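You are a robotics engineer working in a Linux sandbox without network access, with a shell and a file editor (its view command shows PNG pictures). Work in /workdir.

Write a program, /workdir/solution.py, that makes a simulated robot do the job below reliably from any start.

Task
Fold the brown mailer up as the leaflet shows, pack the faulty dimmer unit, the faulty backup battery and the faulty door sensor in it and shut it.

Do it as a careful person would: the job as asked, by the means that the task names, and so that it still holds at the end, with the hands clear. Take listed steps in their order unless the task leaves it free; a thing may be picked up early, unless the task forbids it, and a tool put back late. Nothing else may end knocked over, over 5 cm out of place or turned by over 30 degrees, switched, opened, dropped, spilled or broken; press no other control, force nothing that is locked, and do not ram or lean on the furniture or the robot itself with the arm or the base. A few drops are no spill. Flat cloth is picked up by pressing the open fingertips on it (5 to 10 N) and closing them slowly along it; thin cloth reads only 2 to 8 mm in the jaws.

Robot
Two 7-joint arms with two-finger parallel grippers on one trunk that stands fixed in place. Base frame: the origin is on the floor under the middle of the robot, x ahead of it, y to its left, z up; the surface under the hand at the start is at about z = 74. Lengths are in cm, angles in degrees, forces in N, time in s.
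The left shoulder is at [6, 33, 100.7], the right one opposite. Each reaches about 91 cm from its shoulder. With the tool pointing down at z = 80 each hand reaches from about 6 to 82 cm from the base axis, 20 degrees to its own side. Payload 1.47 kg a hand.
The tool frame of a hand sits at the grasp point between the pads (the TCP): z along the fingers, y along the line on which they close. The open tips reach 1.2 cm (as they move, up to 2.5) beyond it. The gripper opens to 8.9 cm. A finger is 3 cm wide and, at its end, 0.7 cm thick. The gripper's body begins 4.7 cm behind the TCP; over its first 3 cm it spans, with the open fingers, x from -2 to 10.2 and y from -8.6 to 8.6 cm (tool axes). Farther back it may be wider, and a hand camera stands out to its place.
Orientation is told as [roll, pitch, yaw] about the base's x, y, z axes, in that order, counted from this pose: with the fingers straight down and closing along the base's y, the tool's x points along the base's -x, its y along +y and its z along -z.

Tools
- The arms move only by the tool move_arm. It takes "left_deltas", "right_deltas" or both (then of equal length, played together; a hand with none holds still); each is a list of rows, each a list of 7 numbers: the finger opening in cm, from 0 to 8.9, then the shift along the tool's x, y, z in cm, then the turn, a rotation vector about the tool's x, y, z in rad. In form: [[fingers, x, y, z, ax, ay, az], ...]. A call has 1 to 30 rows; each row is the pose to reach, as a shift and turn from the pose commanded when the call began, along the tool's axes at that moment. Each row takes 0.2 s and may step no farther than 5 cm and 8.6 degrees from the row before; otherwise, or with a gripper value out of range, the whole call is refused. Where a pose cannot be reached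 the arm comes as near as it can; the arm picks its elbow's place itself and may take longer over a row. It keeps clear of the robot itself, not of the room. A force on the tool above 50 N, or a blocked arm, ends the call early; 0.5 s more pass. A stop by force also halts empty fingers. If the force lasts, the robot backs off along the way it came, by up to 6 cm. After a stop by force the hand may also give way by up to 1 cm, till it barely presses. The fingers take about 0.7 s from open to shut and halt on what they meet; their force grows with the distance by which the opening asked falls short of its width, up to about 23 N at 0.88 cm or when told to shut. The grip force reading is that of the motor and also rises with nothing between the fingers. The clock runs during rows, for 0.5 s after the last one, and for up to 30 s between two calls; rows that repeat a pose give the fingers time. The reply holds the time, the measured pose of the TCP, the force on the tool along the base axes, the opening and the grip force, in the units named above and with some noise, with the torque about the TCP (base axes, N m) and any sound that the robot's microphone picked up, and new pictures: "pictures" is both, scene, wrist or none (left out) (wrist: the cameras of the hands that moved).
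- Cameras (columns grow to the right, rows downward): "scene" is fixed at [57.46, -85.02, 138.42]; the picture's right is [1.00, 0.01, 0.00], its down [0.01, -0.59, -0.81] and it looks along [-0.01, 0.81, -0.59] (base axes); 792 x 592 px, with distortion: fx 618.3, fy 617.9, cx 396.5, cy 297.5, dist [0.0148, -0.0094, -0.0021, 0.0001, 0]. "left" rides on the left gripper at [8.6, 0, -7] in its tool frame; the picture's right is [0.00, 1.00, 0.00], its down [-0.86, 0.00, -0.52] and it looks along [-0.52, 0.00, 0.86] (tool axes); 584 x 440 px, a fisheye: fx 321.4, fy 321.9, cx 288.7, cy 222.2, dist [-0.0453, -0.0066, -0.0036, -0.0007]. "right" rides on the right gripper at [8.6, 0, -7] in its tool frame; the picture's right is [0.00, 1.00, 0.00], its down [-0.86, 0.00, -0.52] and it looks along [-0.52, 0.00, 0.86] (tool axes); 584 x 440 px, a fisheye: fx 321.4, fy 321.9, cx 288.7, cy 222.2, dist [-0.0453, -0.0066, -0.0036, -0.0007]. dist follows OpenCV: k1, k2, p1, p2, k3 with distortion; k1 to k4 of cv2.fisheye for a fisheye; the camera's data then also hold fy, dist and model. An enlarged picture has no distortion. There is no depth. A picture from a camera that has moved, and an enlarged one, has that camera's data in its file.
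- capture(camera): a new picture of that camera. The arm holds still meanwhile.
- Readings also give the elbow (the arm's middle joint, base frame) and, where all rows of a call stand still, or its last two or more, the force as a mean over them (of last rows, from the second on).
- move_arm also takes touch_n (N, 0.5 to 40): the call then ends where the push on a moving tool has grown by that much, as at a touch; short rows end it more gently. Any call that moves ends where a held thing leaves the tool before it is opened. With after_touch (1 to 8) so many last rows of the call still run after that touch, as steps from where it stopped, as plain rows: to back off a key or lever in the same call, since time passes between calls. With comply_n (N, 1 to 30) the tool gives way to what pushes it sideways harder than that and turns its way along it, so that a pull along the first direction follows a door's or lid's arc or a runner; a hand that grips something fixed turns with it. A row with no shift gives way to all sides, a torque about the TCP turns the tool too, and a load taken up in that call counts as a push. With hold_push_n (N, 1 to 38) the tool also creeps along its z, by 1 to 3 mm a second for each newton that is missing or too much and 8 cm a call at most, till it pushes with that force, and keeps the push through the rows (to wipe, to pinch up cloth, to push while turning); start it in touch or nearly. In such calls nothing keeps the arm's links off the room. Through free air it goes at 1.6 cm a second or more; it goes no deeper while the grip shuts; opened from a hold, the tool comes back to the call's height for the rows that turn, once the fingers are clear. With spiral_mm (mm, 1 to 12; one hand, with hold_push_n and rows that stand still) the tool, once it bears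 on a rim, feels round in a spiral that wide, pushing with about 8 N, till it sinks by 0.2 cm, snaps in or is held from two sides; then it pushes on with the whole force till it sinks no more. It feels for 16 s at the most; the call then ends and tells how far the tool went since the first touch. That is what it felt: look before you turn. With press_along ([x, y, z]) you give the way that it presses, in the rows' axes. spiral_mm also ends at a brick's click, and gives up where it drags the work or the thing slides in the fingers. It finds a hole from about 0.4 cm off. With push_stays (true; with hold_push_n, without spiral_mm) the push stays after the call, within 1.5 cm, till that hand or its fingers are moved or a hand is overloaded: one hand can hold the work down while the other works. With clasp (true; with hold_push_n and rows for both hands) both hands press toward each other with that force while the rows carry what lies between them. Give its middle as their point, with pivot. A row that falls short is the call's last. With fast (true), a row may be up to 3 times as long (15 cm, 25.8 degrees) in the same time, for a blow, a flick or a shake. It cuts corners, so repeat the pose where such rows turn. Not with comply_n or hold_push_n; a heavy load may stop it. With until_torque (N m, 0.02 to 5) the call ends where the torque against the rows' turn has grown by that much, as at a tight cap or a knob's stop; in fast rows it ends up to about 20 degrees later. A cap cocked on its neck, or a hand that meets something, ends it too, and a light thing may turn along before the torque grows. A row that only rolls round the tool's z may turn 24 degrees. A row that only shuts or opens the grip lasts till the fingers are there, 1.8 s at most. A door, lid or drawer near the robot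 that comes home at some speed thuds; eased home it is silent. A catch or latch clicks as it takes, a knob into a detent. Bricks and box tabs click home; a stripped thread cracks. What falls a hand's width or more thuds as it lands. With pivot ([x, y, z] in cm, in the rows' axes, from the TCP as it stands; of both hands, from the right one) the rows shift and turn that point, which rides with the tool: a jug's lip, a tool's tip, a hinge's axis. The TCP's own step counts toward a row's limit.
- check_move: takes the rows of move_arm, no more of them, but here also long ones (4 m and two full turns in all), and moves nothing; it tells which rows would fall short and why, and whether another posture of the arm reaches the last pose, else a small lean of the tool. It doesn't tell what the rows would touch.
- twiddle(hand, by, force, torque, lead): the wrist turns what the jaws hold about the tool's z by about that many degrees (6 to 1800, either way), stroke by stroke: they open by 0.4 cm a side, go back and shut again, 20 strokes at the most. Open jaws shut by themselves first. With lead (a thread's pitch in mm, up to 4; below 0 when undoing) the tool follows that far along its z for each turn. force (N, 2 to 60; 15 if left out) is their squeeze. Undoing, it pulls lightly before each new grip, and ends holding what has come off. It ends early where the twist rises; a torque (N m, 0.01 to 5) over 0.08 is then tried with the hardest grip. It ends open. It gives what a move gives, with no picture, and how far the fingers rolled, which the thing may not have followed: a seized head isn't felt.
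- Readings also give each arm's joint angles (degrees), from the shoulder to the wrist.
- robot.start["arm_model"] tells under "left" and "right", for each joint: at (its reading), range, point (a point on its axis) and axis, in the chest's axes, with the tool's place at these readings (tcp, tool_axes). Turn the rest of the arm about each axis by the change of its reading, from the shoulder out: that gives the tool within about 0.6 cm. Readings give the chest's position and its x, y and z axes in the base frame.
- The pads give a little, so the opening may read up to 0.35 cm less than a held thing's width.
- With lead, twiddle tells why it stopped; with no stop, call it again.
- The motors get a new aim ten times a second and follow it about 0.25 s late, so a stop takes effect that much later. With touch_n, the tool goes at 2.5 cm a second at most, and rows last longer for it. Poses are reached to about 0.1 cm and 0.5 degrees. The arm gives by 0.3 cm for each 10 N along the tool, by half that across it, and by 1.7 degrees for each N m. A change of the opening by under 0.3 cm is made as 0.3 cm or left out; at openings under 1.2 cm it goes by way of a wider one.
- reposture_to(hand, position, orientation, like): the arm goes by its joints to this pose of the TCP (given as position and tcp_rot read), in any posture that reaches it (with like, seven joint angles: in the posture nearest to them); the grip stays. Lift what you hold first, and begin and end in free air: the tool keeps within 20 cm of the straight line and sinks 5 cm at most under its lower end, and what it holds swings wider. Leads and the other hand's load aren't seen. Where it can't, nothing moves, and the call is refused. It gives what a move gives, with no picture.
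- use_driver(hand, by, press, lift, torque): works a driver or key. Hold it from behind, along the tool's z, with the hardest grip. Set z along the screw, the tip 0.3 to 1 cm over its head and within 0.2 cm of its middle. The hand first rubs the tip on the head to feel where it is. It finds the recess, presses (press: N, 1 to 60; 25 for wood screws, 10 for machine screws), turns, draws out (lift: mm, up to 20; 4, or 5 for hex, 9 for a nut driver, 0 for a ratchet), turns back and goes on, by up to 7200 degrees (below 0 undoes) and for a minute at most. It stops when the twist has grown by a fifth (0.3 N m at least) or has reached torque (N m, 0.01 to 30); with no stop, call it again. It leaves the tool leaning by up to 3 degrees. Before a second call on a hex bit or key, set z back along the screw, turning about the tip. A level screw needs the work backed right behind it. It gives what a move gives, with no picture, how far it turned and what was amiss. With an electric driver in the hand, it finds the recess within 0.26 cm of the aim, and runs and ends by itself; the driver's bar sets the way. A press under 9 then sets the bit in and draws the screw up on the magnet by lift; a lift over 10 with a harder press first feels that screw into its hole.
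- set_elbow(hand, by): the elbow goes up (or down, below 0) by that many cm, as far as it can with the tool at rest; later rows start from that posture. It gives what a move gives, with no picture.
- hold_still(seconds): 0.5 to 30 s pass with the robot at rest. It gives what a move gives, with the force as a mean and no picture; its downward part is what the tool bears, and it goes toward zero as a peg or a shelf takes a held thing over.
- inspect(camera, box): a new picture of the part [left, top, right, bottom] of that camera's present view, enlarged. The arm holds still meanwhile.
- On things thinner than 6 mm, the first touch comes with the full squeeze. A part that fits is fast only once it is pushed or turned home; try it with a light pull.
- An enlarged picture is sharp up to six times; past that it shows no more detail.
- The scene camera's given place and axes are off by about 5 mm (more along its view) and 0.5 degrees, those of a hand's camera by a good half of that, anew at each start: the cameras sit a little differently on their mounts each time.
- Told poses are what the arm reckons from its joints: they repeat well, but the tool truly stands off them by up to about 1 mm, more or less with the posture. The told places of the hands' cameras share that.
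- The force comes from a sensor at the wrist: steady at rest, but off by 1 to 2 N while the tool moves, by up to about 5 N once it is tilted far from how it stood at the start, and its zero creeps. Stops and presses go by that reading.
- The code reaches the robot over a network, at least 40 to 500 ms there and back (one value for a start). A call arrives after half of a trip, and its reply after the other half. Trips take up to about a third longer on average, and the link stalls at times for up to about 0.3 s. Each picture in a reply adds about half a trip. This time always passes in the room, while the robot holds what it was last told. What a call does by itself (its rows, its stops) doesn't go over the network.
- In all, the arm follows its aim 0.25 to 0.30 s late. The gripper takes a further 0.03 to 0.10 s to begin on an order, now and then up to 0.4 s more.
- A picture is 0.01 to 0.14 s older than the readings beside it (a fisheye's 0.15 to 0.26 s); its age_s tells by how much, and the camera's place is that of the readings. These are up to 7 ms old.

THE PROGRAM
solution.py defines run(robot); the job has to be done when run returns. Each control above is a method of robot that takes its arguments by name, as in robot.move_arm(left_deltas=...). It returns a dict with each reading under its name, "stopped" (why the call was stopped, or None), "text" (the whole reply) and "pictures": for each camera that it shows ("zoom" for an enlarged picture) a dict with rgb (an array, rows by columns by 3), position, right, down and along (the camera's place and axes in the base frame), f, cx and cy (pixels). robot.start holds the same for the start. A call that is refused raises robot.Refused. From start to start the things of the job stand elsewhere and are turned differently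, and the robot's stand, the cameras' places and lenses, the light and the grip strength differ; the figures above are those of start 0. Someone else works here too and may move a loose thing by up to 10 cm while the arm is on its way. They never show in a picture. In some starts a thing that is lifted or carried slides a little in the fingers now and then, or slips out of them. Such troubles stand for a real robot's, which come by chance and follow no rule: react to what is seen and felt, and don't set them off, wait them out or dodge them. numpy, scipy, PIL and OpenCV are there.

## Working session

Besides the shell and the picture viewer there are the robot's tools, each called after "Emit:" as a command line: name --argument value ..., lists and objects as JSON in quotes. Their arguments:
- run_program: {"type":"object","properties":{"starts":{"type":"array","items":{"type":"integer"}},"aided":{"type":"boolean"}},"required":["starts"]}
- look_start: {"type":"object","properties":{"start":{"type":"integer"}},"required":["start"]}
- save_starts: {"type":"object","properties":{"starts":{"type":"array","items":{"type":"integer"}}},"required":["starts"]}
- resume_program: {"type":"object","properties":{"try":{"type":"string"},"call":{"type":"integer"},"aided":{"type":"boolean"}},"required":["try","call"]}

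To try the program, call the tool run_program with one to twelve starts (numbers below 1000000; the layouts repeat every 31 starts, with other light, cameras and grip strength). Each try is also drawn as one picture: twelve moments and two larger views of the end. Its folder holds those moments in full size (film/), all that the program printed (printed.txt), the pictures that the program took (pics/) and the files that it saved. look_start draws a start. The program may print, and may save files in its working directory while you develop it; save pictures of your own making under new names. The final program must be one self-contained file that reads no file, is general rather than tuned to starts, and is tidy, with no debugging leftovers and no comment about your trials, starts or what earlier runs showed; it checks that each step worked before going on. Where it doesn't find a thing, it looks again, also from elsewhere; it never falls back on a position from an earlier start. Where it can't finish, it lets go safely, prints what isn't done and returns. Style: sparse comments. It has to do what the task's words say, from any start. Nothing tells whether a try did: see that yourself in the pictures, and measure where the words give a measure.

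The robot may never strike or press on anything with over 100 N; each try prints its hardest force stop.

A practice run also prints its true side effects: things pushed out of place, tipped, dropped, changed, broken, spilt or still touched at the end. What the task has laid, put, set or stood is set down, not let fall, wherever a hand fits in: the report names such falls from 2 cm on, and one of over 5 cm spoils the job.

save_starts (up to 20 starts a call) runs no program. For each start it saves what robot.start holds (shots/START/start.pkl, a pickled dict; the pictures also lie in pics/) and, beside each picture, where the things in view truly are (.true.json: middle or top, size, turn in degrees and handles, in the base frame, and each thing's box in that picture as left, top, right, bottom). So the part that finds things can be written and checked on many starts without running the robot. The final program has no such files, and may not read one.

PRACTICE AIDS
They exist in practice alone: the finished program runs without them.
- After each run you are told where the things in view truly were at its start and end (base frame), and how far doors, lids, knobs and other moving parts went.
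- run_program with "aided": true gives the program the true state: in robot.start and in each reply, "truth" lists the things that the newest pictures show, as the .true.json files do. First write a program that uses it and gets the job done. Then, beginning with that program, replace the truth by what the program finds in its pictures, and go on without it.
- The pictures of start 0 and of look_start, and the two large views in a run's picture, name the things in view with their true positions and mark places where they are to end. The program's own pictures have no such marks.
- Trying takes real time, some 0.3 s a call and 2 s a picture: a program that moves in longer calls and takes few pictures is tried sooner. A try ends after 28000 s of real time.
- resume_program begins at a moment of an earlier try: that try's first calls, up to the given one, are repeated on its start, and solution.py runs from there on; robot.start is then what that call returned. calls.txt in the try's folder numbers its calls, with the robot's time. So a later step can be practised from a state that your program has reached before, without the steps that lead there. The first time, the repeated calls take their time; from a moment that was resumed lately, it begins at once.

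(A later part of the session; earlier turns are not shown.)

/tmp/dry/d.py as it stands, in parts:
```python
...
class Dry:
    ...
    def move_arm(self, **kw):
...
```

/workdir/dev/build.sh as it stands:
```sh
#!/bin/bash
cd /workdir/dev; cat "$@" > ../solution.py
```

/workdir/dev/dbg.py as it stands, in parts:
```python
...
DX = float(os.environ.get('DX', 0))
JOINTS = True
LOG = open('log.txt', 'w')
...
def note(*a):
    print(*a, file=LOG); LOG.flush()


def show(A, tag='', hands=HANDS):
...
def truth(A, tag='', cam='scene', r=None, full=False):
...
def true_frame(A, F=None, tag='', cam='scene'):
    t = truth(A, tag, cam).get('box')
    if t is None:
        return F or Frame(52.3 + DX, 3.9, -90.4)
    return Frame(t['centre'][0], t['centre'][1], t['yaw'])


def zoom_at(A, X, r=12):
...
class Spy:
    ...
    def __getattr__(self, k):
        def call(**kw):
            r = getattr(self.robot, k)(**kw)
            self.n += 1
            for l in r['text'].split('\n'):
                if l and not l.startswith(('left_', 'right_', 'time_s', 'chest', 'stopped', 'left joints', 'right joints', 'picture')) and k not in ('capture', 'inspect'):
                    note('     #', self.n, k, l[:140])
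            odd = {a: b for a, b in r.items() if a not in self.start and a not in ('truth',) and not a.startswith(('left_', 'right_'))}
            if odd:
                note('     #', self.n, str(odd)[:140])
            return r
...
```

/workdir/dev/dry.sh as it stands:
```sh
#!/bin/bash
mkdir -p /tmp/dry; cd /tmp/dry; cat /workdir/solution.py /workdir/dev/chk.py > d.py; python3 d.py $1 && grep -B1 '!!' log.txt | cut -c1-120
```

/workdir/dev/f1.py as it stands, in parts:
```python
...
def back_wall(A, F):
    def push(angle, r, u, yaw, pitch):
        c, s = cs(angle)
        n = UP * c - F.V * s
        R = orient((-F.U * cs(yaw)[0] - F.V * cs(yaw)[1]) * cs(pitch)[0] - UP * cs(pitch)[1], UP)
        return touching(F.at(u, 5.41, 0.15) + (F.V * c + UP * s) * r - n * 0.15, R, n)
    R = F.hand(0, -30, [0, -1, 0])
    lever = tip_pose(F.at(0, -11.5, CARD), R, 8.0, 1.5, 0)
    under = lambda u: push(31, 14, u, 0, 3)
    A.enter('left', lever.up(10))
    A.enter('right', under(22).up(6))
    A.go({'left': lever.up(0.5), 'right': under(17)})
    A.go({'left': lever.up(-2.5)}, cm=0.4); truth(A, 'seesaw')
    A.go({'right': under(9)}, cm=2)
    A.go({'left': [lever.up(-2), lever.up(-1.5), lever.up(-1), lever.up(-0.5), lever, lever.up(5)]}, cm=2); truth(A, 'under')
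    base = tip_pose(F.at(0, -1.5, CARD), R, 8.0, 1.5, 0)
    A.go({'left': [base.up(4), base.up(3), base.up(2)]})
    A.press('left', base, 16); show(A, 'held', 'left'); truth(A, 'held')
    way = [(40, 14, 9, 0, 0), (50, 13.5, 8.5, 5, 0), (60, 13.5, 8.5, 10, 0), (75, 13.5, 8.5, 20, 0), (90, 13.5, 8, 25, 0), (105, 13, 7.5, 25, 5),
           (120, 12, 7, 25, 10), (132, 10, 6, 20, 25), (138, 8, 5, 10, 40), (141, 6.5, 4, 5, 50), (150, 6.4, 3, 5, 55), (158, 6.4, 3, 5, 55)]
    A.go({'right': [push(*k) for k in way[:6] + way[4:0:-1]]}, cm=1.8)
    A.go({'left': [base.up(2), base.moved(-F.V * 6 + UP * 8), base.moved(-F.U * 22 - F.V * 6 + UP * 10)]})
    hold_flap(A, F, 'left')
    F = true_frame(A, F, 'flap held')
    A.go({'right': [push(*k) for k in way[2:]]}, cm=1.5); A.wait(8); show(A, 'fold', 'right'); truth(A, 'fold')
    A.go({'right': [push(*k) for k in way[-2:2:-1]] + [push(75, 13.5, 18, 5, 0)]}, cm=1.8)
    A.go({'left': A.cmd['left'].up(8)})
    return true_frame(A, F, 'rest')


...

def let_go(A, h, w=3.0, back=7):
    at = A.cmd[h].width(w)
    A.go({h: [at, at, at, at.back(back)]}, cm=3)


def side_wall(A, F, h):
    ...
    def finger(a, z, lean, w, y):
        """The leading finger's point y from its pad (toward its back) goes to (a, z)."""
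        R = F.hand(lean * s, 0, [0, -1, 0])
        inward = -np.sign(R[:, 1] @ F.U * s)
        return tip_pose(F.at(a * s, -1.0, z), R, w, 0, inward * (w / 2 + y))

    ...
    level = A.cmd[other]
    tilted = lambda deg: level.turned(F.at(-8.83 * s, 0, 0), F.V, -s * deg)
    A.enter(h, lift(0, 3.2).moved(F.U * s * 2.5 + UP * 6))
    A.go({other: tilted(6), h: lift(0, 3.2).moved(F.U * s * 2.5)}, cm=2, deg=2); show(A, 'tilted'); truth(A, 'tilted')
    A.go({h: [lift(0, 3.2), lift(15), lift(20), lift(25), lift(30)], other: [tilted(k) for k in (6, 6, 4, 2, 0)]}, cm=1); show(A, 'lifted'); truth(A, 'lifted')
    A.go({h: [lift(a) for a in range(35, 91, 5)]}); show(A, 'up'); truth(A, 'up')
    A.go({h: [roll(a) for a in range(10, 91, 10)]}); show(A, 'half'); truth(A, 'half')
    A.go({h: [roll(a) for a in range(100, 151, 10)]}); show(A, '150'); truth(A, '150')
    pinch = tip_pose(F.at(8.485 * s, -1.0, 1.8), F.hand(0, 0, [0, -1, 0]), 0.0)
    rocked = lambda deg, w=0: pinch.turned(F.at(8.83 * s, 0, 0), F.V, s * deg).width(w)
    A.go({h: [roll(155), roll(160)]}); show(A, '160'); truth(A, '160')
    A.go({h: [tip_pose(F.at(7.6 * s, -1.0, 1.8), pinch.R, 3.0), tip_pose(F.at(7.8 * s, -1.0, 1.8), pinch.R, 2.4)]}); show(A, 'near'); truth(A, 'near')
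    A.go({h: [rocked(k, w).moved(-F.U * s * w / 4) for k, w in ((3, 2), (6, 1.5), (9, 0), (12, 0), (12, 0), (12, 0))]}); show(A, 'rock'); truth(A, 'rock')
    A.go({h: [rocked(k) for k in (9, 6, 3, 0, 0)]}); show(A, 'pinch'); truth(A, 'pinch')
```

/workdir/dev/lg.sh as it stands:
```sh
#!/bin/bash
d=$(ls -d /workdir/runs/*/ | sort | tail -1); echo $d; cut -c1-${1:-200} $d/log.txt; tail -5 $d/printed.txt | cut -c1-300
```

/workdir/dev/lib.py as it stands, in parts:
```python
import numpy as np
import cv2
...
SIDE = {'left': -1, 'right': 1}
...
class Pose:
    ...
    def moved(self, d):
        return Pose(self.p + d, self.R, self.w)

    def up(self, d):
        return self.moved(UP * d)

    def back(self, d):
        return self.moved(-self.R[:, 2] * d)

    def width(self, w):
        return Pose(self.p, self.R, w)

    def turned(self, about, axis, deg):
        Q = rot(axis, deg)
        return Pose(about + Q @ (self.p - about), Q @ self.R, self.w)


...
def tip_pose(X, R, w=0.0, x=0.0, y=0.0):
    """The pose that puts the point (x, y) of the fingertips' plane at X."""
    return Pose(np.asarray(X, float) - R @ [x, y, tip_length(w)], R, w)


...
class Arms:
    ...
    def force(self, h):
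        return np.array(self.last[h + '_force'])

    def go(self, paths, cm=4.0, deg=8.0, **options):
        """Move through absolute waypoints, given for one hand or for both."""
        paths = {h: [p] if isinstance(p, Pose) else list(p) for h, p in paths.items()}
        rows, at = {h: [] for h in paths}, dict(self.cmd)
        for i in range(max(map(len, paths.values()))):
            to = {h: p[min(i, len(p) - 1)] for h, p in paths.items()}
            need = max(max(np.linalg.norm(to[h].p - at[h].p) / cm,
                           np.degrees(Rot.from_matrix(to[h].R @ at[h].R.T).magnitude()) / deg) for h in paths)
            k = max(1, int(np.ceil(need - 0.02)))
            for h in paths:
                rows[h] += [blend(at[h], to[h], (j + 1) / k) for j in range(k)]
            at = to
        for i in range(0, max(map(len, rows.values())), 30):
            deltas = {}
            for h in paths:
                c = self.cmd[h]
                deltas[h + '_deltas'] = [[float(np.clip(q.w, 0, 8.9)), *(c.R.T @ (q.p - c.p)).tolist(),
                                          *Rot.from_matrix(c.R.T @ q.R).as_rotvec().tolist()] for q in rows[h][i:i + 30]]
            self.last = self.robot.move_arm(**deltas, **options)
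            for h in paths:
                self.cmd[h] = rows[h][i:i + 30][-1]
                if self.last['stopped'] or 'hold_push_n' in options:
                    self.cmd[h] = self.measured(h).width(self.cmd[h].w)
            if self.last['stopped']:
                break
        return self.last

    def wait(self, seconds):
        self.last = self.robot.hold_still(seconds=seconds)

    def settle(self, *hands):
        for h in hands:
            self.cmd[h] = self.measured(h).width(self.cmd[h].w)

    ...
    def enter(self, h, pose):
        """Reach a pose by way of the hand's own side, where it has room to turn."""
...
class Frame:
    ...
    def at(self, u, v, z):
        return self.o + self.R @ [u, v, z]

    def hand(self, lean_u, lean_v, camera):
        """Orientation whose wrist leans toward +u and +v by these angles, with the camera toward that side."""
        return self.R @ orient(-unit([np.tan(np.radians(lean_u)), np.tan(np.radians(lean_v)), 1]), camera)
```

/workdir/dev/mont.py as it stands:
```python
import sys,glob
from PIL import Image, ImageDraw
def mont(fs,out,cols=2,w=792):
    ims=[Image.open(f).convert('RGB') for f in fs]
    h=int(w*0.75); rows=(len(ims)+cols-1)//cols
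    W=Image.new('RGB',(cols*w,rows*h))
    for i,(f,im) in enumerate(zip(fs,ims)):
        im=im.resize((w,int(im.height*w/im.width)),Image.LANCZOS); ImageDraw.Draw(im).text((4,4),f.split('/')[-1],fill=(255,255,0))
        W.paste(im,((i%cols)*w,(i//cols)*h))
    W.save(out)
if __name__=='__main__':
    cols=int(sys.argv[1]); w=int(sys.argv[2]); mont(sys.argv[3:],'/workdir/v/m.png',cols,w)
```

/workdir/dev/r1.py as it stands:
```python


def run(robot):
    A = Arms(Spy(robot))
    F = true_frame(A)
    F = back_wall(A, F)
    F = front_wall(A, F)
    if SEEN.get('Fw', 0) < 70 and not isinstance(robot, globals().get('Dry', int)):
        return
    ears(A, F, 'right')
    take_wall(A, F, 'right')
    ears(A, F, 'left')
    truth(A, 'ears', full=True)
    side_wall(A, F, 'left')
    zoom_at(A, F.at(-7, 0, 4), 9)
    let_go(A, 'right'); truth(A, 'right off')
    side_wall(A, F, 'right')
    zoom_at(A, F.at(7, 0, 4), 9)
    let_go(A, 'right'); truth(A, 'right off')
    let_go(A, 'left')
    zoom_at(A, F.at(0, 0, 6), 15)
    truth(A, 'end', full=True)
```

```bash
cd /workdir && dev/lg.sh 170
```

```text
/workdir/runs/017_start261/
     # 1 {'taken': ''}
   T  box [52.3, 3.9, 74.1] -90 
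     # 2 {"left joints allow a turn about the tool's z of": [50.0, -340.0]}
     # 4 {"left joints allow a turn about the tool's z of": [100.0, -250.0]}
     # 5 {"right joints allow a turn about the tool's z of": [340.0, -40.0]}
     # 7 {"right joints allow a turn about the tool's z of": [300.0, -50.0]}
     # 8 {"left joints allow a turn about the tool's z of": [110.0, -260.0], "right joints allow a turn about the tool's z of": [310.0, -40.0]}
     # 9 {"left joints allow a turn about the tool's z of": [120.0, -260.0]}
     # 10 {'taken': ''}
   T seesaw box [51.3, 3.9, 77.4] -90 tilt 27 Bw=-1 Fw=-4
     # 11 {"right joints allow a turn about the tool's z of": [310.0, -40.0]}
     # 12 {"left joints allow a turn about the tool's z of": [100.0, -240.0]}
     # 13 {'taken': ''}
   T under box [51.8, 3.9, 76.4] -91 tilt 15 Fw=-1 LFe=2 RlidW=2
     # 14 {"left joints allow a turn about the tool's z of": [100.0, -260.0]}
     # 15 {"left joints allow a turn about the tool's z of": [100.0, -270.0]}
     # 16 {"left joints allow a turn about the tool's z of": [100.0, -270.0]}
     # 17 {"left joints allow a turn about the tool's z of": [100.0, -270.0]}
     # 18 {"left joints allow a turn about the tool's z of": [100.0, -270.0]}
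[18] held t=30.2 | L e0.7 1d F1,2,14 w8.29 q-27,55,68,124,-105,58,-75
     # 19 {'taken': ''}
   T held box [52.0, 3.9, 74.1] -90 Bw=26 Fw=1 RlidW=8 lid=7
     # 20 {"right joints allow a turn about the tool's z of": [310.0, -40.0]}
     # 21 {"left joints allow a turn about the tool's z of": [100.0, -260.0], 'stopped in row 3 (left hand)': 'the held thing left the tool; the comma
     # 22 {"left joints allow a turn about the tool's z of": [50.0, -340.0]}
     # 24 {"left joints allow a turn about the tool's z of": [240.0, -110.0]}
     # 25 {"left joints allow a turn about the tool's z of": [310.0, -130.0]}
     # 26 {"left joints allow a turn about the tool's z of": [310.0, -130.0]}
     # 27 {"left joints allow a turn about the tool's z of": [310.0, -130.0]}
     # 28 {"left joints allow a turn about the tool's z of": [310.0, -130.0]}
[28] flap held t=51.0 | L e0.8 0d F-3,-1,16 w8.41 q19,24,-13,126,50,40,55
     # 29 {'taken': ''}
   T flap held box [51.0, 4.8, 74.2] -93 Bw=44 RlidW=2 lid=1
     # 30 {"right joints allow a turn about the tool's z of": [290.0, -150.0]}
[31] fold t=65.4 | R e0.9 1d F3,-4,9 w0.00 q16,27,16,117,53,29,-109
     # 32 {'taken': ''}
   T fold box [50.9, 4.8, 74.1] -93 Bw=147 LBe=-25 RBe=-25
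     # 33 {"right joints allow a turn about the tool's z of": [320.0, -30.0]}
     # 34 {"left joints allow a turn about the tool's z of": [240.0, -110.0], 'stopped in row 2 (left hand)': 'the held thing left the tool; the comma
     # 35 {'taken': ''}
   T rest box [50.9, 4.8, 74.1] -93 LBe=-10 RBe=-10
     # 36 {"right joints allow a turn about the tool's z of": [320.0, -30.0]}
     # 38 {"right joints allow a turn about the tool's z of": [100.0, -260.0]}
     # 39 {'taken': ''}
   T in box [50.9, 4.8, 74.1] -93 
     # 40 {"right joints allow a turn about the tool's z of": [100.0, -330.0]}
     # 41 {"right joints allow a turn about the tool's z of": [110.0, -330.0]}
     # 42 {"right joints allow a turn about the tool's z of": [110.0, -330.0]}
     # 43 {"right joints allow a turn about the tool's z of": [110.0, -330.0]}
     # 44 {"right joints allow a turn about the tool's z of": [110.0, -330.0]}
[44] base held t=88.8 | R e1.1 0d F-6,-3,19 w0.00 q39,28,-6,118,64,29,70
     # 45 {'taken': ''}
   T held box [51.0, 4.9, 74.1] -93 Bw=85
     # 46 {"left joints allow a turn about the tool's z of": [250.0, -100.0]}
     # 48 {"left joints allow a turn about the tool's z of": [320.0, -150.0]}
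     # 49 {"left joints allow a turn about the tool's z of": [330.0, -90.0]}
[49] swept t=101.1 | L F-3,-1,0 w3.97 q161,-18,-138,134,16,26,94 | R e1.1 1d F-0,-0,15 w0.00 q39,28,-6,118,65,29,70
     # 50 {'taken': ''}
   T swept box [51.4, 5.0, 74.1] -94 Fw=85
     # 51 {"left joints allow a turn about the tool's z of": [330.0, -90.0]}
[51] pinched t=103.0 | L F1,-3,0 w0.35 q154,-16,-131,138,15,24,94 | R e1.2 1d F1,-0,16 w0.00 q38,29,-6,118,65,30,70
     # 52 {'taken': ''}
   T pinched box [51.2, 5.0, 74.1] -94 Bw=83 Fw=88
     # 53 {"right joints allow a turn about the tool's z of": [100.0, -260.0]}
[53] free t=104.7 | L w0.29 q154,-16,-131,138,16,25,95
     # 54 {'taken': ''}
   T free box [51.1, 5.2, 74.2] -93 Bw=82 Fw=89
     # 55 {"right joints allow a turn about the tool's z of": [100.0, -250.0]}
     # 57 {"right joints allow a turn about the tool's z of": [120.0, -230.0]}
     # 58 {"right joints allow a turn about the tool's z of": [160.0, -230.0]}
[59] ear t=121.3 | R w0.00 q37,42,8,89,149,-36,29
     # 60 {'taken': ''}
   T ear box [51.1, 5.3, 74.2] -93 Bw=79 LFe=1 RBe=139
     # 61 {"right joints allow a turn about the tool's z of": [170.0, -250.0]}
     # 62 {'taken': ''}
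   T ear rest box [51.1, 5.2, 74.2] -93 Bw=78 RBe=80 RFe=-1
     # 63 {"right joints allow a turn about the tool's z of": [220.0, -160.0]}
[64] ear t=133.2 | R w0.00 q-0,55,54,85,141,-51,-29
     # 65 {'taken': ''}
   T ear box [51.1, 5.2, 74.2] -93 Bw=79 RFe=147
     # 66 {"right joints allow a turn about the tool's z of": [230.0, -160.0]}
     # 67 {'taken': ''}
   T ear rest box [51.1, 5.2, 74.2] -93 RFe=84
     # 68 {"right joints allow a turn about the tool's z of": [250.0, -140.0]}
     # 70 {"right joints allow a turn about the tool's z of": [70.0, -280.0]}
     # 71 {"right joints allow a turn about the tool's z of": [80.0, -340.0]}
[71] both on wall t=147.4 | L F-2,-0,3 w0.32 q154,-17,-131,138,15,26,95 | R w0.32 q32,17,6,129,34,24,100
     # 72 {"left joints allow a turn about the tool's z of": [260.0, -90.0]}
     # 73 {"left joints allow a turn about the tool's z of": [240.0, -100.0]}
     # 75 {"left joints allow a turn about the tool's z of": [290.0, -130.0]}
     # 76 {"left joints allow a turn about the tool's z of": [220.0, -180.0]}
[77] ear t=168.6 | L w0.00 q12,33,27,108,131,-30,30
     # 78 {'taken': ''}
   T ear box [50.9, 4.9, 74.4] -93 tilt 1 Bw=75 LBe=143 LFe=-1 LlidW=1 Row=1
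     # 79 {"left joints allow a turn about the tool's z of": [240.0, -190.0]}
     # 80 {'taken': ''}
   T ear rest box [50.8, 4.9, 74.3] -93 tilt 1 LBe=81
     # 81 {"left joints allow a turn about the tool's z of": [150.0, -240.0]}
[82] ear t=181.3 | L w0.00 q-23,62,71,97,126,-58,-33
     # 83 {'taken': ''}
   T ear box [50.8, 4.8, 74.3] -93 tilt 1 LFe=147
     # 84 {"left joints allow a turn about the tool's z of": [140.0, -250.0]}
     # 85 {'taken': ''}
   T ear rest box [50.8, 4.9, 74.3] -93 tilt 1 LFe=84
     # 86 {'taken': ''}
   T ears box [50.8, 4.9, 74.3] -93 tilt 1 Bw=75 Fw=89 LBe=81 LFe=84 RBe=80 RFe=84
     # 87 {"left joints allow a turn about the tool's z of": [130.0, -260.0]}
     # 89 {"left joints allow a turn about the tool's z of": [20.0, -360.0]}
     # 90 {"left joints allow a turn about the tool's z of": [20.0, -360.0], "right joints allow a turn about the tool's z of": [90.0, -340.0]}
[90] tilted t=193.4 | L w0.00 q-86,84,79,121,-57,62,-160 | R w0.32 q25,16,11,132,48,24,85
     # 91 {'taken': ''}
   T tilted box [50.8, 4.8, 75.2] -93 tilt 7 Row=6
     # 92 {"left joints allow a turn about the tool's z of": [30.0, -360.0], "right joints allow a turn about the tool's z of": [80.0, -340.0]}
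[92] lifted t=196.2 | L w0.00 q-83,79,84,125,-57,61,-151 | R w0.29 q31,17,6,130,35,25,99
     # 93 {'taken': ''}
   T lifted box [50.8, 4.9, 74.4] -93 tilt 1 Liw=9 Low=19 Lwt=9 Row=1
     # 94 {"left joints allow a turn about the tool's z of": [40.0, -360.0]}
[94] up t=199.4 | L w8.87 q-71,70,90,126,-56,60,-136 | R w0.29 q31,17,6,130,34,24,99
     # 95 {'taken': ''}
   T up box [50.8, 4.9, 74.3] -93 tilt 1 LBe=88 LFe=89 Liw=5 Low=86 Lwt=6
     # 96 {"left joints allow a turn about the tool's z of": [50.0, -360.0]}
[96] half t=201.9 | L w8.96 q-62,75,81,126,-63,50,-131 | R w0.29 q31,17,6,130,34,24,100
     # 97 {'taken': ''}
   T half box [50.9, 4.8, 74.3] -93 tilt 1 LBe=97 LFe=90 Liw=24 Low=90 Lwt=67
     # 98 {"left joints allow a turn about the tool's z of": [50.0, -350.0]}
[98] 150 t=203.9 | L F-1,-2,3 w4.44 q-54,66,79,124,-66,55,-123 | R w0.29 q32,17,6,129,34,25,100
     # 99 {'taken': ''}
   T 150 box [50.8, 4.8, 74.2] -93 tilt 1 LBe=93 Liw=89 Lwt=61
     # 100 {"left joints allow a turn about the tool's z of": [60.0, -350.0]}
[100] 160 t=205.1 | L F-1,-2,3 w3.51 q-51,63,78,122,-66,58,-121 | R w0.29 q32,17,6,129,34,25,100
     # 101 {'taken': ''}
   T 160 box [50.8, 4.9, 74.2] -93 tilt 1 LBe=89 Liw=100 Low=89 Lwt=59
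     # 102 {"left joints allow a turn about the tool's z of": [60.0, -330.0]}
[102] near t=206.4 | L F-0,-2,4 w2.55 q-43,59,76,119,-66,65,-116 | R w0.29 q31,17,6,129,34,24,99
     # 103 {'taken': ''}
   T near box [50.8, 4.8, 74.2] -93 tilt 1 Liw=108 Lwt=55
     # 104 {"left joints allow a turn about the tool's z of": [50.0, -350.0]}
[104] rock t=208.4 | L e0.3 1d F-0,-9,0 w1.80 q-53,63,78,124,-67,57,-121 | R e0.7 1d F-0,9,2 w0.32 q32,17,6,129,34,25,99
     # 105 {'taken': ''}
   T rock box [50.8, 5.3, 74.4] -92 tilt 2 Liw=116
     # 106 {"left joints allow a turn about the tool's z of": [60.0, -330.0]}
[106] pinch t=210.3 | L w0.93 q-44,58,76,120,-66,64,-116 | R w0.32 q30,17,7,130,36,24,97
     # 107 {'taken': ''}
   T pinch box [50.8, 4.9, 74.3] -92 tilt 1 Bw=76 Liw=122 Low=90 Lwt=57
     # 108 {'4.45 times; it has an f, cx and cy of its own': ''}
     # 109 {"right joints allow a turn about the tool's z of": [70.0, -280.0]}
     # 110 {'taken': ''}
   T right off box [50.7, 4.8, 74.3] -93 tilt 1 
     # 111 {"right joints allow a turn about the tool's z of": [90.0, -250.0]}
     # 113 {"right joints allow a turn about the tool's z of": [360.0, -40.0]}
     # 114 {"left joints allow a turn about the tool's z of": [60.0, -340.0], "right joints allow a turn about the tool's z of": [360.0, -40.0]}
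[114] tilted t=223.3 | L w0.93 q-49,61,78,122,-67,60,-119 | R w0.00 q-84,90,79,133,-73,55,-137
     # 115 {'taken': ''}
   T tilted box [50.7, 5.0, 75.2] -93 tilt 6 Bw=79 lid=0
     # 116 {"left joints allow a turn about the tool's z of": [60.0, -330.0], "right joints allow a turn about the tool's z of": [360.0, -50.0]}
[116] lifted t=226.8 | L w0.93 q-44,58,76,119,-66,64,-116 | R w0.00 q-76,87,86,133,-72,58,-127
     # 117 {'taken': ''}
   T lifted box [50.7, 4.8, 74.3] -93 tilt 1 Liw=121 Lwt=59 Riw=9 Row=19 Rwt=10
     # 118 {"right joints allow a turn about the tool's z of": [350.0, -60.0]}
[118] up t=230.0 | L w0.93 q-44,58,76,119,-66,64,-116 | R w8.87 q-58,77,92,126,-70,61,-112
     # 119 {'taken': ''}
   T up box [50.7, 4.8, 74.3] -93 tilt 1 RFe=89 Riw=5 Row=87 Rwt=6
     # 120 {"right joints allow a turn about the tool's z of": [360.0, -60.0]}
[120] half t=232.5 | L w0.93 q-44,58,76,119,-67,64,-116 | R w8.99 q-48,82,83,122,-78,51,-107
     # 121 {'taken': ''}
   T half box [50.7, 4.8, 74.2] -93 tilt 1 RBe=90 Riw=33 Row=90 Rwt=59
     # 122 {"right joints allow a turn about the tool's z of": [350.0, -70.0]}
[122] 150 t=234.4 | L w0.93 q-44,58,76,119,-66,64,-116 | R w4.32 q-40,75,82,117,-77,61,-103
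     # 123 {'taken': ''}
   T 150 box [50.7, 4.8, 74.3] -93 tilt 1 RBe=89 Riw=92 Row=88 Rwt=58
     # 124 {"right joints allow a turn about the tool's z of": [360.0, -70.0]}
[124] 160 t=235.6 | L w0.93 q-44,58,76,119,-66,64,-116 | R w3.48 q-36,72,81,115,-75,65,-102
     # 125 {'taken': ''}
   T 160 box [50.7, 4.8, 74.2] -93 tilt 1 Liw=120 Lwt=60 Riw=101
     # 126 {"right joints allow a turn about the tool's z of": [350.0, -70.0]}
[126] near t=236.9 | L w0.93 q-44,58,76,119,-67,64,-116 | R w2.49 q-27,68,79,108,-72,74,-100
     # 127 {'taken': ''}
   T near box [50.7, 4.8, 74.2] -93 tilt 1 Riw=108 Row=90 Rwt=57
     # 128 {"right joints allow a turn about the tool's z of": [360.0, -70.0]}
[128] rock t=238.9 | L e0.5 0d F-1,-4,4 w0.93 q-43,58,76,119,-66,65,-116 | R e0.2 2d F1,5,0 w1.48 q-38,72,81,116,-76,64,-102
     # 129 {'taken': ''}
   T rock box [50.6, 4.4, 74.4] -93 tilt 1 Riw=121 Rwt=59
     # 130 {"right joints allow a turn about the tool's z of": [360.0, -70.0]}
[130] pinch t=241.2 | L w0.93 q-44,58,76,119,-66,64,-116 | R w0.93 q-28,68,79,110,-72,73,-101
     # 131 {'taken': ''}
   T pinch box [50.7, 4.9, 74.2] -93 tilt 1 Liw=119 RBe=90 Riw=119 Rwt=60
     # 132 {'4.05 times; it has an f, cx and cy of its own': ''}
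     # 133 {"right joints allow a turn about the tool's z of": [310.0, -70.0]}
     # 134 {'taken': ''}
   T right off box [50.7, 4.8, 74.2] -93 tilt 1 RBe=82 RFe=87 Riw=72 Row=63 Rwt=34
     # 135 {"left joints allow a turn about the tool's z of": [60.0, -330.0]}
     # 136 {'2.51 times; it has an f, cx and cy of its own': ''}
     # 137 {'taken': ''}
   T end box [50.8, 7.4, 77.6] -93 tilt 23 LBe=89 LFe=89 Liw=108 Low=89 Lwt=48 RBe=80 RFe=83 Riw=77 Row=56 Rwt=36
```

```bash
cd /workdir && python3 - <<'E'
s=open('dev/dbg.py').read()
a=s.index("            for l in r['text'].split")
s=s[:a]+'''            if k not in ('capture', 'inspect'):
                for l in r['text'].split('\\n'):
                    if l and not l.startswith(('left_', 'right_', 'time_s', 'chest', 'left joints', 'right joints', 'picture')) and 'as much as was asked' not in l:
                        note('     #', self.n, k, l[:110])
            return r
        return call
'''
s=s.replace("JOINTS = True","JOINTS = False")
open('dev/dbg.py','w').write(s)
s=open('dev/lib.py').read()
a=s.index("        for i in range(0, max(map(len, rows.values())), 30):"); b=s.index("    def wait(self")
s=s[:a]+'''        while any(rows.values()):
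            deltas = {}
            for h in paths:
                c = self.cmd[h]
                deltas[h + '_deltas'] = [[float(np.clip(q.w, 0, 8.9)), *(c.R.T @ (q.p - c.p)).tolist(),
                                          *Rot.from_matrix(c.R.T @ q.R).as_rotvec().tolist()] for q in rows[h][:30]]
            self.last = self.robot.move_arm(**deltas, **options)
            stop = self.last['stopped'] or ''
            row = re.search(r'row (\\d+)', stop)
            done = int(row.group(1)) if row else 30
            for h in paths:
                self.cmd[h], rows[h] = rows[h][:done][-1], rows[h][done:]
                if stop or 'hold_push_n' in options:
                    self.settle(h)
            if 'left the tool' in stop and not carrying and any(rows.values()):
                return self.go(rows, cm, deg, **options)
            if stop:
                break
        return self.last

'''+s[b:]
s=s.replace("def go(self, paths, cm=4.0, deg=8.0, **options):","def go(self, paths, cm=4.0, deg=8.0, carrying=False, **options):").replace("import numpy as np","import re\n\nimport numpy as np",1)
open('dev/lib.py','w').write(s)
s=open('dev/f1.py').read()
s=s.replace("(158, 6.4, 3, 5, 55)]","(160, 6.4, 3, 5, 55), (170, 6.4, 3, 5, 55)]")
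s=s.replace("F.at(a * s, -1.0, z)","F.at(a * s, -1.6, z)").replace("* s, -1.0, 1.8)","* s, -1.6, 1.8)")
s+='''    A.go({h: [pinch.up(-0.3), pinch.up(-0.6), pinch.up(-0.6)]}); show(A, 'down'); truth(A, 'down')
    A.go({h: [pinch.up(-0.9), pinch.up(-1.2), pinch.up(-1.2)]}); show(A, 'down'); truth(A, 'down')
    A.go({h: [pinch.up(-0.8)] * 2}); show(A, 'eased'); truth(A, 'eased')
'''
s=s.replace("def let_go(A, h, w=3.0, back=7):","def let_go(A, h, w=4.0, back=8):")
open('dev/f1.py','w').write(s)
E
grep -h "stopped in row" runs/017_start261/log.txt | cut -c1-300; python3 - <<'E'
import re
print(open('/workdir/runs/017_start261/calls.txt').read().split('\n')[18:24])
E
dev/build.sh lib.py dbg.py f1.py r1.py; dev/dry.sh
```

```text
     # 21 {"left joints allow a turn about the tool's z of": [100.0, -260.0], 'stopped in row 3 (left hand)': 'the held thing left the tool; the comma
     # 34 {"left joints allow a turn about the tool's z of": [240.0, -110.0], 'stopped in row 2 (left hand)': 'the held thing left the tool; the comma
['19 30.3 s capture', '20 35.5 s move_arm', '21 36.6 s move_arm', '22 39.1 s move_arm', '23 44.3 s reposture_to', '24 45.9 s move_arm']
```

Emit:
run_program --starts '[261]' --aided true

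```text
start 261: the program ran to its end; ended at 257 s after 150 calls; force stops 0; side effects: returns box right inner is still touched; returns box left side is still touched; returns box left inner is still touched; picture: runs/018_start261/film.png
truly, at the start (base frame, cm): brown mailer middle [52.3, 3.9, 74.1], turned -90.0 degrees; faulty dimmer unit middle [59.7, 32.6, 74.9], turned -98.0 degrees; brown mailer inside top [52.7, 3.9, 74.3], turned -90.0 degrees; faulty backup battery middle [68.5, 33.3, 74.8], turned 136.0 degrees; faulty door sensor middle [63.1, -23.9, 74.8], turned -87.0 degrees; brown mailer left inner wall middle [52.4, 24.3, 74.1], turned to 0.0 degrees (shut 90.0, open 0.0); brown mailer left wall top middle [52.4, 20.4, 74.1], turned to 0.0 degrees (shut 90.0, open 0.0); brown mailer right front ear middle [43.3, -6.9, 74.1], turned to -0.0 degrees (shut 90.0, open 0.0); brown mailer right inner wall middle [52.2, -16.5, 74.1], turned to 0.0 degrees (shut 90.0, open 0.0); brown mailer right wall top middle [52.2, -12.6, 74.1], turned to 0.0 degrees (shut 90.0, open 0.0); brown mailer left outer wall middle [52.4, 16.4, 74.1], turned to -0.0 degrees (shut 90.0, open 0.0); brown mailer left back ear middle [61.3, 14.7, 74.1], turned to 0.0 degrees (shut 90.0, open 0.0); brown mailer right outer wall middle [52.2, -8.6, 74.1], turned to -0.0 degrees (shut 90.0, open 0.0); brown mailer left lid wing middle [70.3, 14.2, 74.1], turned to 0.0 degrees (shut 90.0, open 0.0); brown mailer left front ear middle [43.5, 14.8, 74.1], turned to -0.0 degrees (shut 90.0, open 0.0); brown mailer front wall middle [43.3, 3.9, 74.1], turned to -0.0 degrees (shut 90.0, open 0.0)
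truly, at the end (base frame, cm): brown mailer middle [49.2, 7.3, 77.5], turned -96.0 degrees; faulty dimmer unit middle [60.3, 32.6, 74.9], turned -92.0 degrees; brown mailer inside top [49.6, 7.2, 77.6], turned -96.0 degrees; faulty backup battery middle [68.5, 33.3, 74.8], turned 136.0 degrees; faulty door sensor middle [63.1, -23.9, 74.8], turned -87.0 degrees; brown mailer left inner wall middle [51.0, 12.1, 83.8], turned to 98.7 degrees (shut 90.0, open 0.0); brown mailer left wall top middle [51.8, 14.0, 86.7], turned to 42.8 degrees (shut 90.0, open 0.0); brown mailer left front ear middle [45.6, 14.8, 84.9], turned to 88.1 degrees (shut 90.0, open 0.0); brown mailer left outer wall middle [51.0, 15.0, 83.1], turned to 87.8 degrees (shut 90.0, open 0.0); brown mailer right inner wall middle [49.7, -5.3, 82.2], turned to 70.1 degrees (shut 90.0, open 0.0); brown mailer right front ear middle [43.7, -2.0, 80.8], turned to 82.2 degrees (shut 90.0, open 0.0); brown mailer left back ear middle [54.5, 14.4, 82.3], turned to 88.9 degrees (shut 90.0, open 0.0); brown mailer right wall top middle [48.9, -7.7, 79.5], turned to 33.5 degrees (shut 90.0, open 0.0); brown mailer right outer wall middle [48.5, -4.4, 77.3], turned to 45.4 degrees (shut 90.0, open 0.0); brown mailer right back ear middle [52.7, -2.5, 78.2], turned to 79.1 degrees (shut 90.0, open 0.0); brown mailer front wall middle [42.5, 6.9, 82.1], turned to 53.0 degrees (shut 90.0, open 0.0)
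truly, parts that move: brown mailer left inner wall turns from 90 (shut) to 0 (open) degrees: 0 at the start, 0 to 122.4 on the way, 98.7 at the end; brown mailer left wall top turns from 90 (shut) to 0 (open) degrees: 0 at the start, -0.9 to 62.9 on the way, 42.8 at the end; brown mailer right front ear turns from 90 (shut) to 0 (open) degrees: -0 at the start, -1.4 to 145.2 on the way, 82.2 at the end; brown mailer right inner wall turns from 90 (shut) to 0 (open) degrees: 0 at the start, 0 to 119.9 on the way, 70.1 at the end; brown mailer right wall top turns from 90 (shut) to 0 (open) degrees: 0 at the start, 0 to 62.8 on the way, 33.5 at the end; brown mailer left outer wall turns from 90 (shut) to 0 (open) degrees: -0 at the start, -0.3 to 90.4 on the way, 87.8 at the end; brown mailer left back ear turns from 90 (shut) to 0 (open) degrees: 0 at the start, -35.1 to 138.3 on the way, 88.9 at the end; brown mailer right outer wall turns from 90 (shut) to 0 (open) degrees: -0 at the start, -0.3 to 90.3 on the way, 45.4 at the end
```

```bash
cd /workdir && dev/lg.sh 150
```

```text
/workdir/runs/018_start261/
   T  box [52.3, 3.9, 74.1] -90 
   T seesaw box [51.1, 3.8, 77.3] -91 tilt 27 Bw=-1 Fw=-4
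   T under box [51.5, 3.9, 76.3] -91 tilt 15 Fw=-1 LFe=2 RlidW=2
[18] held t=29.8 | L e0.8 0d F1,1,14 w8.29
   T held box [51.8, 3.9, 74.1] -91 Bw=25 Fw=1 RlidW=7 lid=7
     # 21 move_arm stopped in row 3 (left hand): the held thing left the tool; the commanded pose is now the measured one
[29] flap held t=52.4 | L e0.7 1d F-4,-2,16 w8.47
   T flap held box [50.8, 4.8, 74.2] -93 Bw=44 RlidW=2 lid=1
[32] fold t=66.9 | R e1.4 1d F4,-1,14 w0.00
   T fold box [50.0, 4.7, 74.1] -95 Bw=150 LBe=-35 RBe=-35
     # 35 move_arm stopped in row 2 (left hand): the held thing left the tool; the commanded pose is now the measured one
   T rest box [49.6, 4.8, 74.2] -95 LBe=-15 RBe=-15
   T in box [49.6, 4.8, 74.2] -95 Bw=86
[45] base held t=90.4 | R e1.2 0d F-6,-3,19 w0.00
   T held box [49.7, 4.8, 74.1] -95 
[50] swept t=101.8 | L F-3,-1,-0 w3.97 | R e1.3 1d F-0,-0,15 w0.00
   T swept box [50.2, 4.9, 74.1] -97 Bw=85 Fw=83 LFe=1
[52] pinched t=103.7 | L e0.2 1d F2,-3,0 w0.32 | R e1.3 1d F-0,1,16 w0.00
   T pinched box [50.0, 4.9, 74.1] -96 Fw=88
[54] free t=106.1 | L w0.29
   T free box [49.7, 5.1, 74.2] -95 Bw=84 Fw=89
[60] ear t=122.4 | R w0.00
   T ear box [49.8, 5.1, 74.2] -95 Bw=82 RBe=140 RFe=-1
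   T ear rest box [49.7, 5.0, 74.2] -95 Bw=80 RBe=79
[65] ear t=135.1 | R w0.00
   T ear box [49.8, 5.1, 74.2] -95 RFe=145
   T ear rest box [49.8, 5.1, 74.2] -95 RFe=82
[72] both on wall t=149.2 | L w0.29 | R w0.32
[78] ear t=169.8 | L w0.00
   T ear box [49.8, 4.5, 74.3] -95 tilt 1 Bw=78 LBe=138 LFe=-1 lid=0
   T ear rest box [49.7, 4.6, 74.3] -95 tilt 1 Bw=76 LBe=77
[83] ear t=181.8 | L w0.00
   T ear box [49.7, 4.5, 74.2] -95 tilt 1 LFe=148
   T ear rest box [49.7, 4.6, 74.2] -95 tilt 1 LFe=84
   T ears box [49.7, 4.6, 74.2] -95 tilt 1 Bw=77 Fw=89 LBe=77 LFe=84 RBe=79 RFe=82
[91] tilted t=193.2 | L w0.00 | R w0.32
   T tilted box [49.7, 4.5, 75.1] -95 tilt 6 Row=6
[93] lifted t=196.1 | L w0.00 | R w0.29
   T lifted box [49.8, 4.5, 74.2] -95 tilt 1 Liw=8 Low=20 Lwt=9 Row=1
[95] up t=199.3 | L w8.87 | R w0.29
   T up box [49.8, 4.5, 74.3] -95 tilt 1 Bw=76 LBe=88 LFe=89 Liw=5 Low=85 Lwt=6
[97] half t=201.9 | L w8.87 | R w0.29
   T half box [49.8, 4.5, 74.2] -95 tilt 1 LBe=93 Liw=37 Low=90 Lwt=55
[99] 150 t=203.9 | L w4.41 | R w0.29
   T 150 box [49.8, 4.5, 74.2] -95 tilt 1 LBe=89 Liw=90 Low=89 Lwt=63
[101] 160 t=205.7 | L w3.48 | R F0,3,-1 w0.29
   T 160 box [49.8, 4.6, 74.2] -95 tilt 1 Liw=102 Lwt=58
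[103] near t=207.0 | L F-1,-4,2 w2.55 | R F1,3,-1 w0.29
   T near box [49.8, 4.6, 74.2] -95 tilt 1 Liw=109 Lwt=56
[105] rock t=208.9 | L e0.4 2d F-1,-11,0 w1.59 | R e0.7 1d F1,10,4 w0.32
   T rock box [49.8, 5.1, 74.5] -95 tilt 2 Liw=122 Low=90 Lwt=52
[107] pinch t=211.2 | L w0.93 | R e0.3 1d F0,3,2 w0.32
   T pinch box [49.8, 4.7, 74.4] -95 tilt 1 Bw=77 LBe=90 LFe=90 Lwt=57
[109] down t=212.6 | L e0.4 1d F-3,0,8 w0.93 | R F1,3,0 w0.32
   T down box [49.8, 4.6, 74.3] -95 tilt 1 
[111] down t=213.9 | L e1.0 1d F-7,4,20 w0.93 | R F2,3,-1 w0.32
   T down box [49.9, 4.6, 74.3] -95 tilt 1 
[113] eased t=215.1 | L e0.6 1d F-2,0,11 w0.93 | R w0.32
   T eased box [49.9, 4.6, 74.3] -95 tilt 1 
   T right off box [49.9, 4.6, 74.2] -95 Bw=78
[121] tilted t=229.2 | L e0.6 0d F-3,-0,12 w0.93 | R w0.00
   T tilted box [49.9, 4.7, 75.0] -95 tilt 6 Bw=80 Liw=120 Lwt=60
[123] lifted t=232.7 | L e0.6 0d F-2,1,12 w0.93 | R w0.00
   T lifted box [50.0, 4.6, 74.3] -95 tilt 1 Riw=9 Row=20 Rwt=10
[125] up t=235.8 | L e0.6 0d F-1,0,10 w0.93 | R w8.87
   T up box [50.0, 4.6, 74.2] -95 RFe=89 Riw=5 Row=87 Rwt=5
[127] half t=238.6 | L e0.6 0d F-1,-0,11 w0.93 | R w8.96
   T half box [50.0, 4.6, 74.1] -95 RBe=90 Riw=28 Row=90 Rwt=63
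[129] 150 t=240.5 | L e0.6 0d F-1,-1,10 w0.93 | R w4.35
   T 150 box [50.0, 4.6, 74.1] -95 Lwt=61 Riw=88 Rwt=62
[131] 160 t=241.7 | L e0.6 0d F-2,-0,11 w0.93 | R w3.48
   T 160 box [50.0, 4.6, 74.1] -95 Liw=119 Riw=98 Row=89
[133] near t=243.1 | L e0.6 1d F-1,0,11 w0.93 | R w2.49
   T near box [50.0, 4.6, 74.2] -95 Riw=104 Rwt=60
[135] rock t=245.1 | L e0.7 1d F-2,-6,9 w0.93 | R e0.3 2d F0,7,0 w1.59
   T rock box [49.9, 4.3, 74.1] -95 Riw=120 Row=90
[137] pinch t=247.4 | L e0.6 1d F-1,-1,10 w0.93 | R F-1,-3,1 w0.93
   T pinch box [50.0, 4.6, 74.2] -95 
[139] down t=248.7 | L e0.6 1d F-1,-0,10 w0.93 | R e0.6 1d F-3,-7,13 w0.93
   T down box [50.1, 4.6, 74.1] -95 Riw=119
[141] down t=250.0 | L e0.6 1d F-0,-0,10 w0.93 | R e1.1 1d F-7,-12,25 w0.93
   T down box [50.1, 4.7, 74.1] -95 
[143] eased t=251.2 | L e0.6 1d F-1,-0,10 w0.93 | R e0.7 1d F-5,-9,17 w0.93
   T eased box [50.1, 4.7, 74.1] -95 
   T right off box [50.1, 4.6, 74.2] -95 RBe=81 RFe=86 Riw=74 Row=57 Rwt=34
   T end box [49.2, 7.3, 77.5] -96 tilt 20 Fw=53 LBe=89 LFe=88 Liw=99 Low=88 Lwt=43 RBe=79 RFe=82 Riw=70 Row=45 Rwt=34
```

```bash
cd /workdir
cat >> dev/f1.py <<'E'


def upright_back(A, F, h):
    s = SIDE[h]
    R = F.hand(0, -18, [0, -1, 0])
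    grip = lambda angle, w=0: tip_pose(F.at(8.6 * s, 2.9, 2.0), R, w).turned(F.at(0, 5.41, 0.15), F.U, angle - 90)
    A.enter(h, grip(80, 4).back(8))
    A.go({h: [grip(80, 4)] + [grip(80)] * 4}, cm=2); show(A, 'ear held'); truth(A, 'ear held')
    for a in range(83, 100, 3):
        A.go({h: [grip(a)] * 2}); show(A, 'pull %d' % a); truth(A, 'pull')
        if np.linalg.norm(A.force(h)) > 14:
            break
E
cat > dev/r2.py <<'E'


def run(robot):
    A = Arms(Spy(robot))
    A.cmd['left'].w = A.cmd['right'].w = 0
    F = true_frame(A)
    let_go(A, 'right')
    upright_back(A, F, 'right')
    pinch = A.cmd['left']
    h = 'left'
    A.go({h: [pinch.up(-0.3), pinch.up(-0.6), pinch.up(-0.6)]}); show(A, 'down'); truth(A, 'down')
    A.go({h: [pinch.width(1.5)] * 3}); show(A, 'open'); truth(A, 'open')
    A.go({h: [pinch.up(0.5).width(1.5)] + [pinch.up(0.5)] * 3}); show(A, 'shut'); truth(A, 'shut')
    A.go({h: [pinch.up(-0.3), pinch.up(-0.6), pinch.up(-0.6)]}); show(A, 'down'); truth(A, 'down')
    let_go(A, 'right'); truth(A, 'right off')
    A.go({'right': A.cmd['right'].moved(F.U * 15)})
    zoom_at(A, F.at(-7, 0, 4), 8)
    let_go(A, 'left'); truth(A, 'left off')
    zoom_at(A, F.at(-7, 0, 4), 8)
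    A.wait(10)
    truth(A, 'end', full=True)
E
dev/build.sh lib.py dbg.py f1.py r2.py
```

```text
(no output)
```

Emit:
resume_program --try "018_start261" --call 107 --aided true

```text
start 261: the program ran to its end; ended at 259 s after 38 calls; force stops 0; side effects: returns box left side is still touched; returns box left inner is still touched; picture: runs/019_start261/film.png
truly, at the start (base frame, cm): brown mailer middle [52.3, 3.9, 74.1], turned -90.0 degrees; faulty dimmer unit middle [59.7, 32.6, 74.9], turned -98.0 degrees; brown mailer inside top [52.7, 3.9, 74.3], turned -90.0 degrees; faulty backup battery middle [68.5, 33.3, 74.8], turned 136.0 degrees; faulty door sensor middle [63.1, -23.9, 74.8], turned -87.0 degrees; brown mailer left inner wall middle [52.4, 24.3, 74.1], turned to 0.0 degrees (shut 90.0, open 0.0); brown mailer left wall top middle [52.4, 20.4, 74.1], turned to 0.0 degrees (shut 90.0, open 0.0); brown mailer right front ear middle [43.3, -6.9, 74.1], turned to -0.0 degrees (shut 90.0, open 0.0); brown mailer right inner wall middle [52.2, -16.5, 74.1], turned to 0.0 degrees (shut 90.0, open 0.0); brown mailer right wall top middle [52.2, -12.6, 74.1], turned to 0.0 degrees (shut 90.0, open 0.0); brown mailer left outer wall middle [52.4, 16.4, 74.1], turned to -0.0 degrees (shut 90.0, open 0.0); brown mailer left back ear middle [61.3, 14.7, 74.1], turned to 0.0 degrees (shut 90.0, open 0.0); brown mailer right outer wall middle [52.2, -8.6, 74.1], turned to -0.0 degrees (shut 90.0, open 0.0); brown mailer left lid wing middle [70.3, 14.2, 74.1], turned to 0.0 degrees (shut 90.0, open 0.0); brown mailer left front ear middle [43.5, 14.8, 74.1], turned to -0.0 degrees (shut 90.0, open 0.0); brown mailer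 front wall middle [43.3, 3.9, 74.1], turned to -0.0 degrees (shut 90.0, open 0.0)
truly, at the end (base frame, cm): brown mailer middle [47.2, 6.6, 77.8], turned -96.0 degrees; faulty dimmer unit middle [60.3, 32.6, 74.9], turned -92.0 degrees; brown mailer inside top [47.6, 6.6, 77.7], turned -96.0 degrees; faulty backup battery middle [68.5, 33.3, 74.8], turned 136.0 degrees; faulty door sensor middle [63.1, -23.9, 74.8], turned -87.0 degrees; brown mailer left front ear middle [46.0, 15.1, 84.9], turned to 87.8 degrees (shut 90.0, open 0.0); brown mailer left wall top middle [52.4, 14.7, 84.5], turned to 42.0 degrees (shut 90.0, open 0.0); brown mailer left inner wall middle [50.8, 12.3, 82.4], turned to 97.3 degrees (shut 90.0, open 0.0); brown mailer left outer wall middle [50.3, 15.2, 81.3], turned to 87.5 degrees (shut 90.0, open 0.0); brown mailer left back ear middle [53.3, 14.5, 79.4], turned to 88.9 degrees (shut 90.0, open 0.0); brown mailer front wall middle [42.6, 6.8, 84.5], turned to 53.3 degrees (shut 90.0, open 0.0); brown mailer right inner wall middle [45.3, -13.7, 77.2], turned to 0.4 degrees (shut 90.0, open 0.0); brown mailer right wall top middle [45.6, -9.8, 77.2], turned to 0.5 degrees (shut 90.0, open 0.0); brown mailer back wall middle [54.2, 5.9, 77.4], turned to 80.3 degrees (shut 90.0, open 0.0); brown mailer left lid wing middle [61.4, 15.2, 84.3], turned to 0.5 degrees (shut 90.0, open 0.0); brown mailer lid middle [60.3, 4.9, 83.8], turned to 0.0 degrees (shut 90.0, open 0.0)
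truly, parts that move: brown mailer left inner wall turns from 90 (shut) to 0 (open) degrees: 0 at the start, 0 to 122.4 on the way, 97.3 at the end; brown mailer left wall top turns from 90 (shut) to 0 (open) degrees: 0 at the start, -0.9 to 64.1 on the way, 42 at the end; brown mailer right front ear turns from 90 (shut) to 0 (open) degrees: -0 at the start, -1.4 to 145.2 on the way, 82.2 at the end; brown mailer right inner wall turns from 90 (shut) to 0 (open) degrees: 0 at the start, 0 to 0.4 on the way, 0.4 at the end; brown mailer right wall top turns from 90 (shut) to 0 (open) degrees: 0 at the start, 0 to 0.6 on the way, 0.5 at the end; brown mailer left outer wall turns from 90 (shut) to 0 (open) degrees: -0 at the start, -0.3 to 90.4 on the way, 87.5 at the end; brown mailer left back ear turns from 90 (shut) to 0 (open) degrees: 0 at the start, -35.1 to 138.5 on the way, 88.9 at the end; brown mailer right outer wall turns from 90 (shut) to 0 (open) degrees: -0 at the start, -0.3 to 5.5 on the way, 0.4 at the end
```

```bash
cd /workdir && dev/lg.sh 150
```

```text
/workdir/runs/019_start261/
   T  box [49.7, 4.7, 74.3] -95 tilt 1 Bw=77 Fw=89 LBe=90 LFe=90 Liw=122 Low=90 Lwt=57 RBe=79 RFe=82
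[6] ear held t=227.8 | L w0.93 | R w0.32
   T ear held box [49.7, 4.7, 74.3] -95 tilt 1 Bw=79 Liw=121 Lwt=59 RBe=90 RlidW=1
[8] pull 83 t=228.9 | L F-0,-3,0 w0.93 | R w0.32
   T pull box [49.7, 4.7, 74.2] -95 
[10] pull 86 t=230.1 | L F-1,-3,0 w0.93 | R F1,3,2 w0.32
   T pull box [49.6, 4.7, 74.2] -96 
[12] pull 89 t=231.2 | L w0.96 | R F1,2,4 w0.32
   T pull box [49.6, 4.7, 74.2] -96 Liw=120 RBe=89
[14] pull 92 t=232.3 | L w0.96 | R F2,2,4 w0.29
   T pull box [49.6, 4.7, 74.2] -96 Lwt=60
[16] pull 95 t=233.5 | L w0.96 | R e0.3 0d F2,1,6 w0.32
   T pull box [49.6, 4.7, 74.2] -96 
[18] pull 98 t=234.6 | L w0.96 | R e0.5 0d F3,1,8 w0.32
   T pull box [49.6, 4.7, 74.2] -96 
[20] down t=236.0 | L e0.5 1d F-4,1,10 w0.96 | R e0.4 0d F3,2,8 w0.32
   T down box [49.6, 4.7, 74.1] -96 
[22] open t=237.3 | L w1.57 | R e0.4 1d F2,1,8 w0.32
   T open box [49.6, 4.7, 74.2] -96 Bw=81 Fw=80 Liw=119 Lwt=58
[24] shut t=239.1 | L F-3,-0,0 w0.96 | R e0.4 1d F2,1,8 w0.32
   T shut box [49.6, 4.8, 74.2] -96 Liw=120 Lwt=59
[26] down t=240.4 | L e1.0 1d F-8,6,19 w0.96 | R e0.4 1d F2,1,7 w0.32
   T down box [49.7, 4.7, 74.1] -96 Liw=120
   T right off box [50.0, 4.6, 74.2] -96 Lwt=61 RBe=79
   T left off box [47.3, 6.7, 77.8] -96 tilt 34 Fw=53 LBe=89 LFe=88 Liw=98 Low=88 Lwt=42
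   T end box [47.2, 6.6, 77.8] -96 tilt 34 Bw=80 Fw=53 LBe=89 LFe=88 Liw=97 Low=88 Lwt=42
```

```bash
cd /workdir && P=runs/019_start261/pics; ls $P | grep png | tr '\n' ' '; python3 dev/mont.py 2 792 $P/*zoom.png
```

```text
134_scene.png 141_scene.png 143_scene.png 145_scene.png 147_scene.png 149_scene.png 151_scene.png 153_scene.png 155_scene.png 157_scene.png 159_scene.png 161_scene.png 163_scene.png 165_scene.png 166_zoom.png 168_scene.png 169_scene.png 170_zoom.png 172_scene.png 
```

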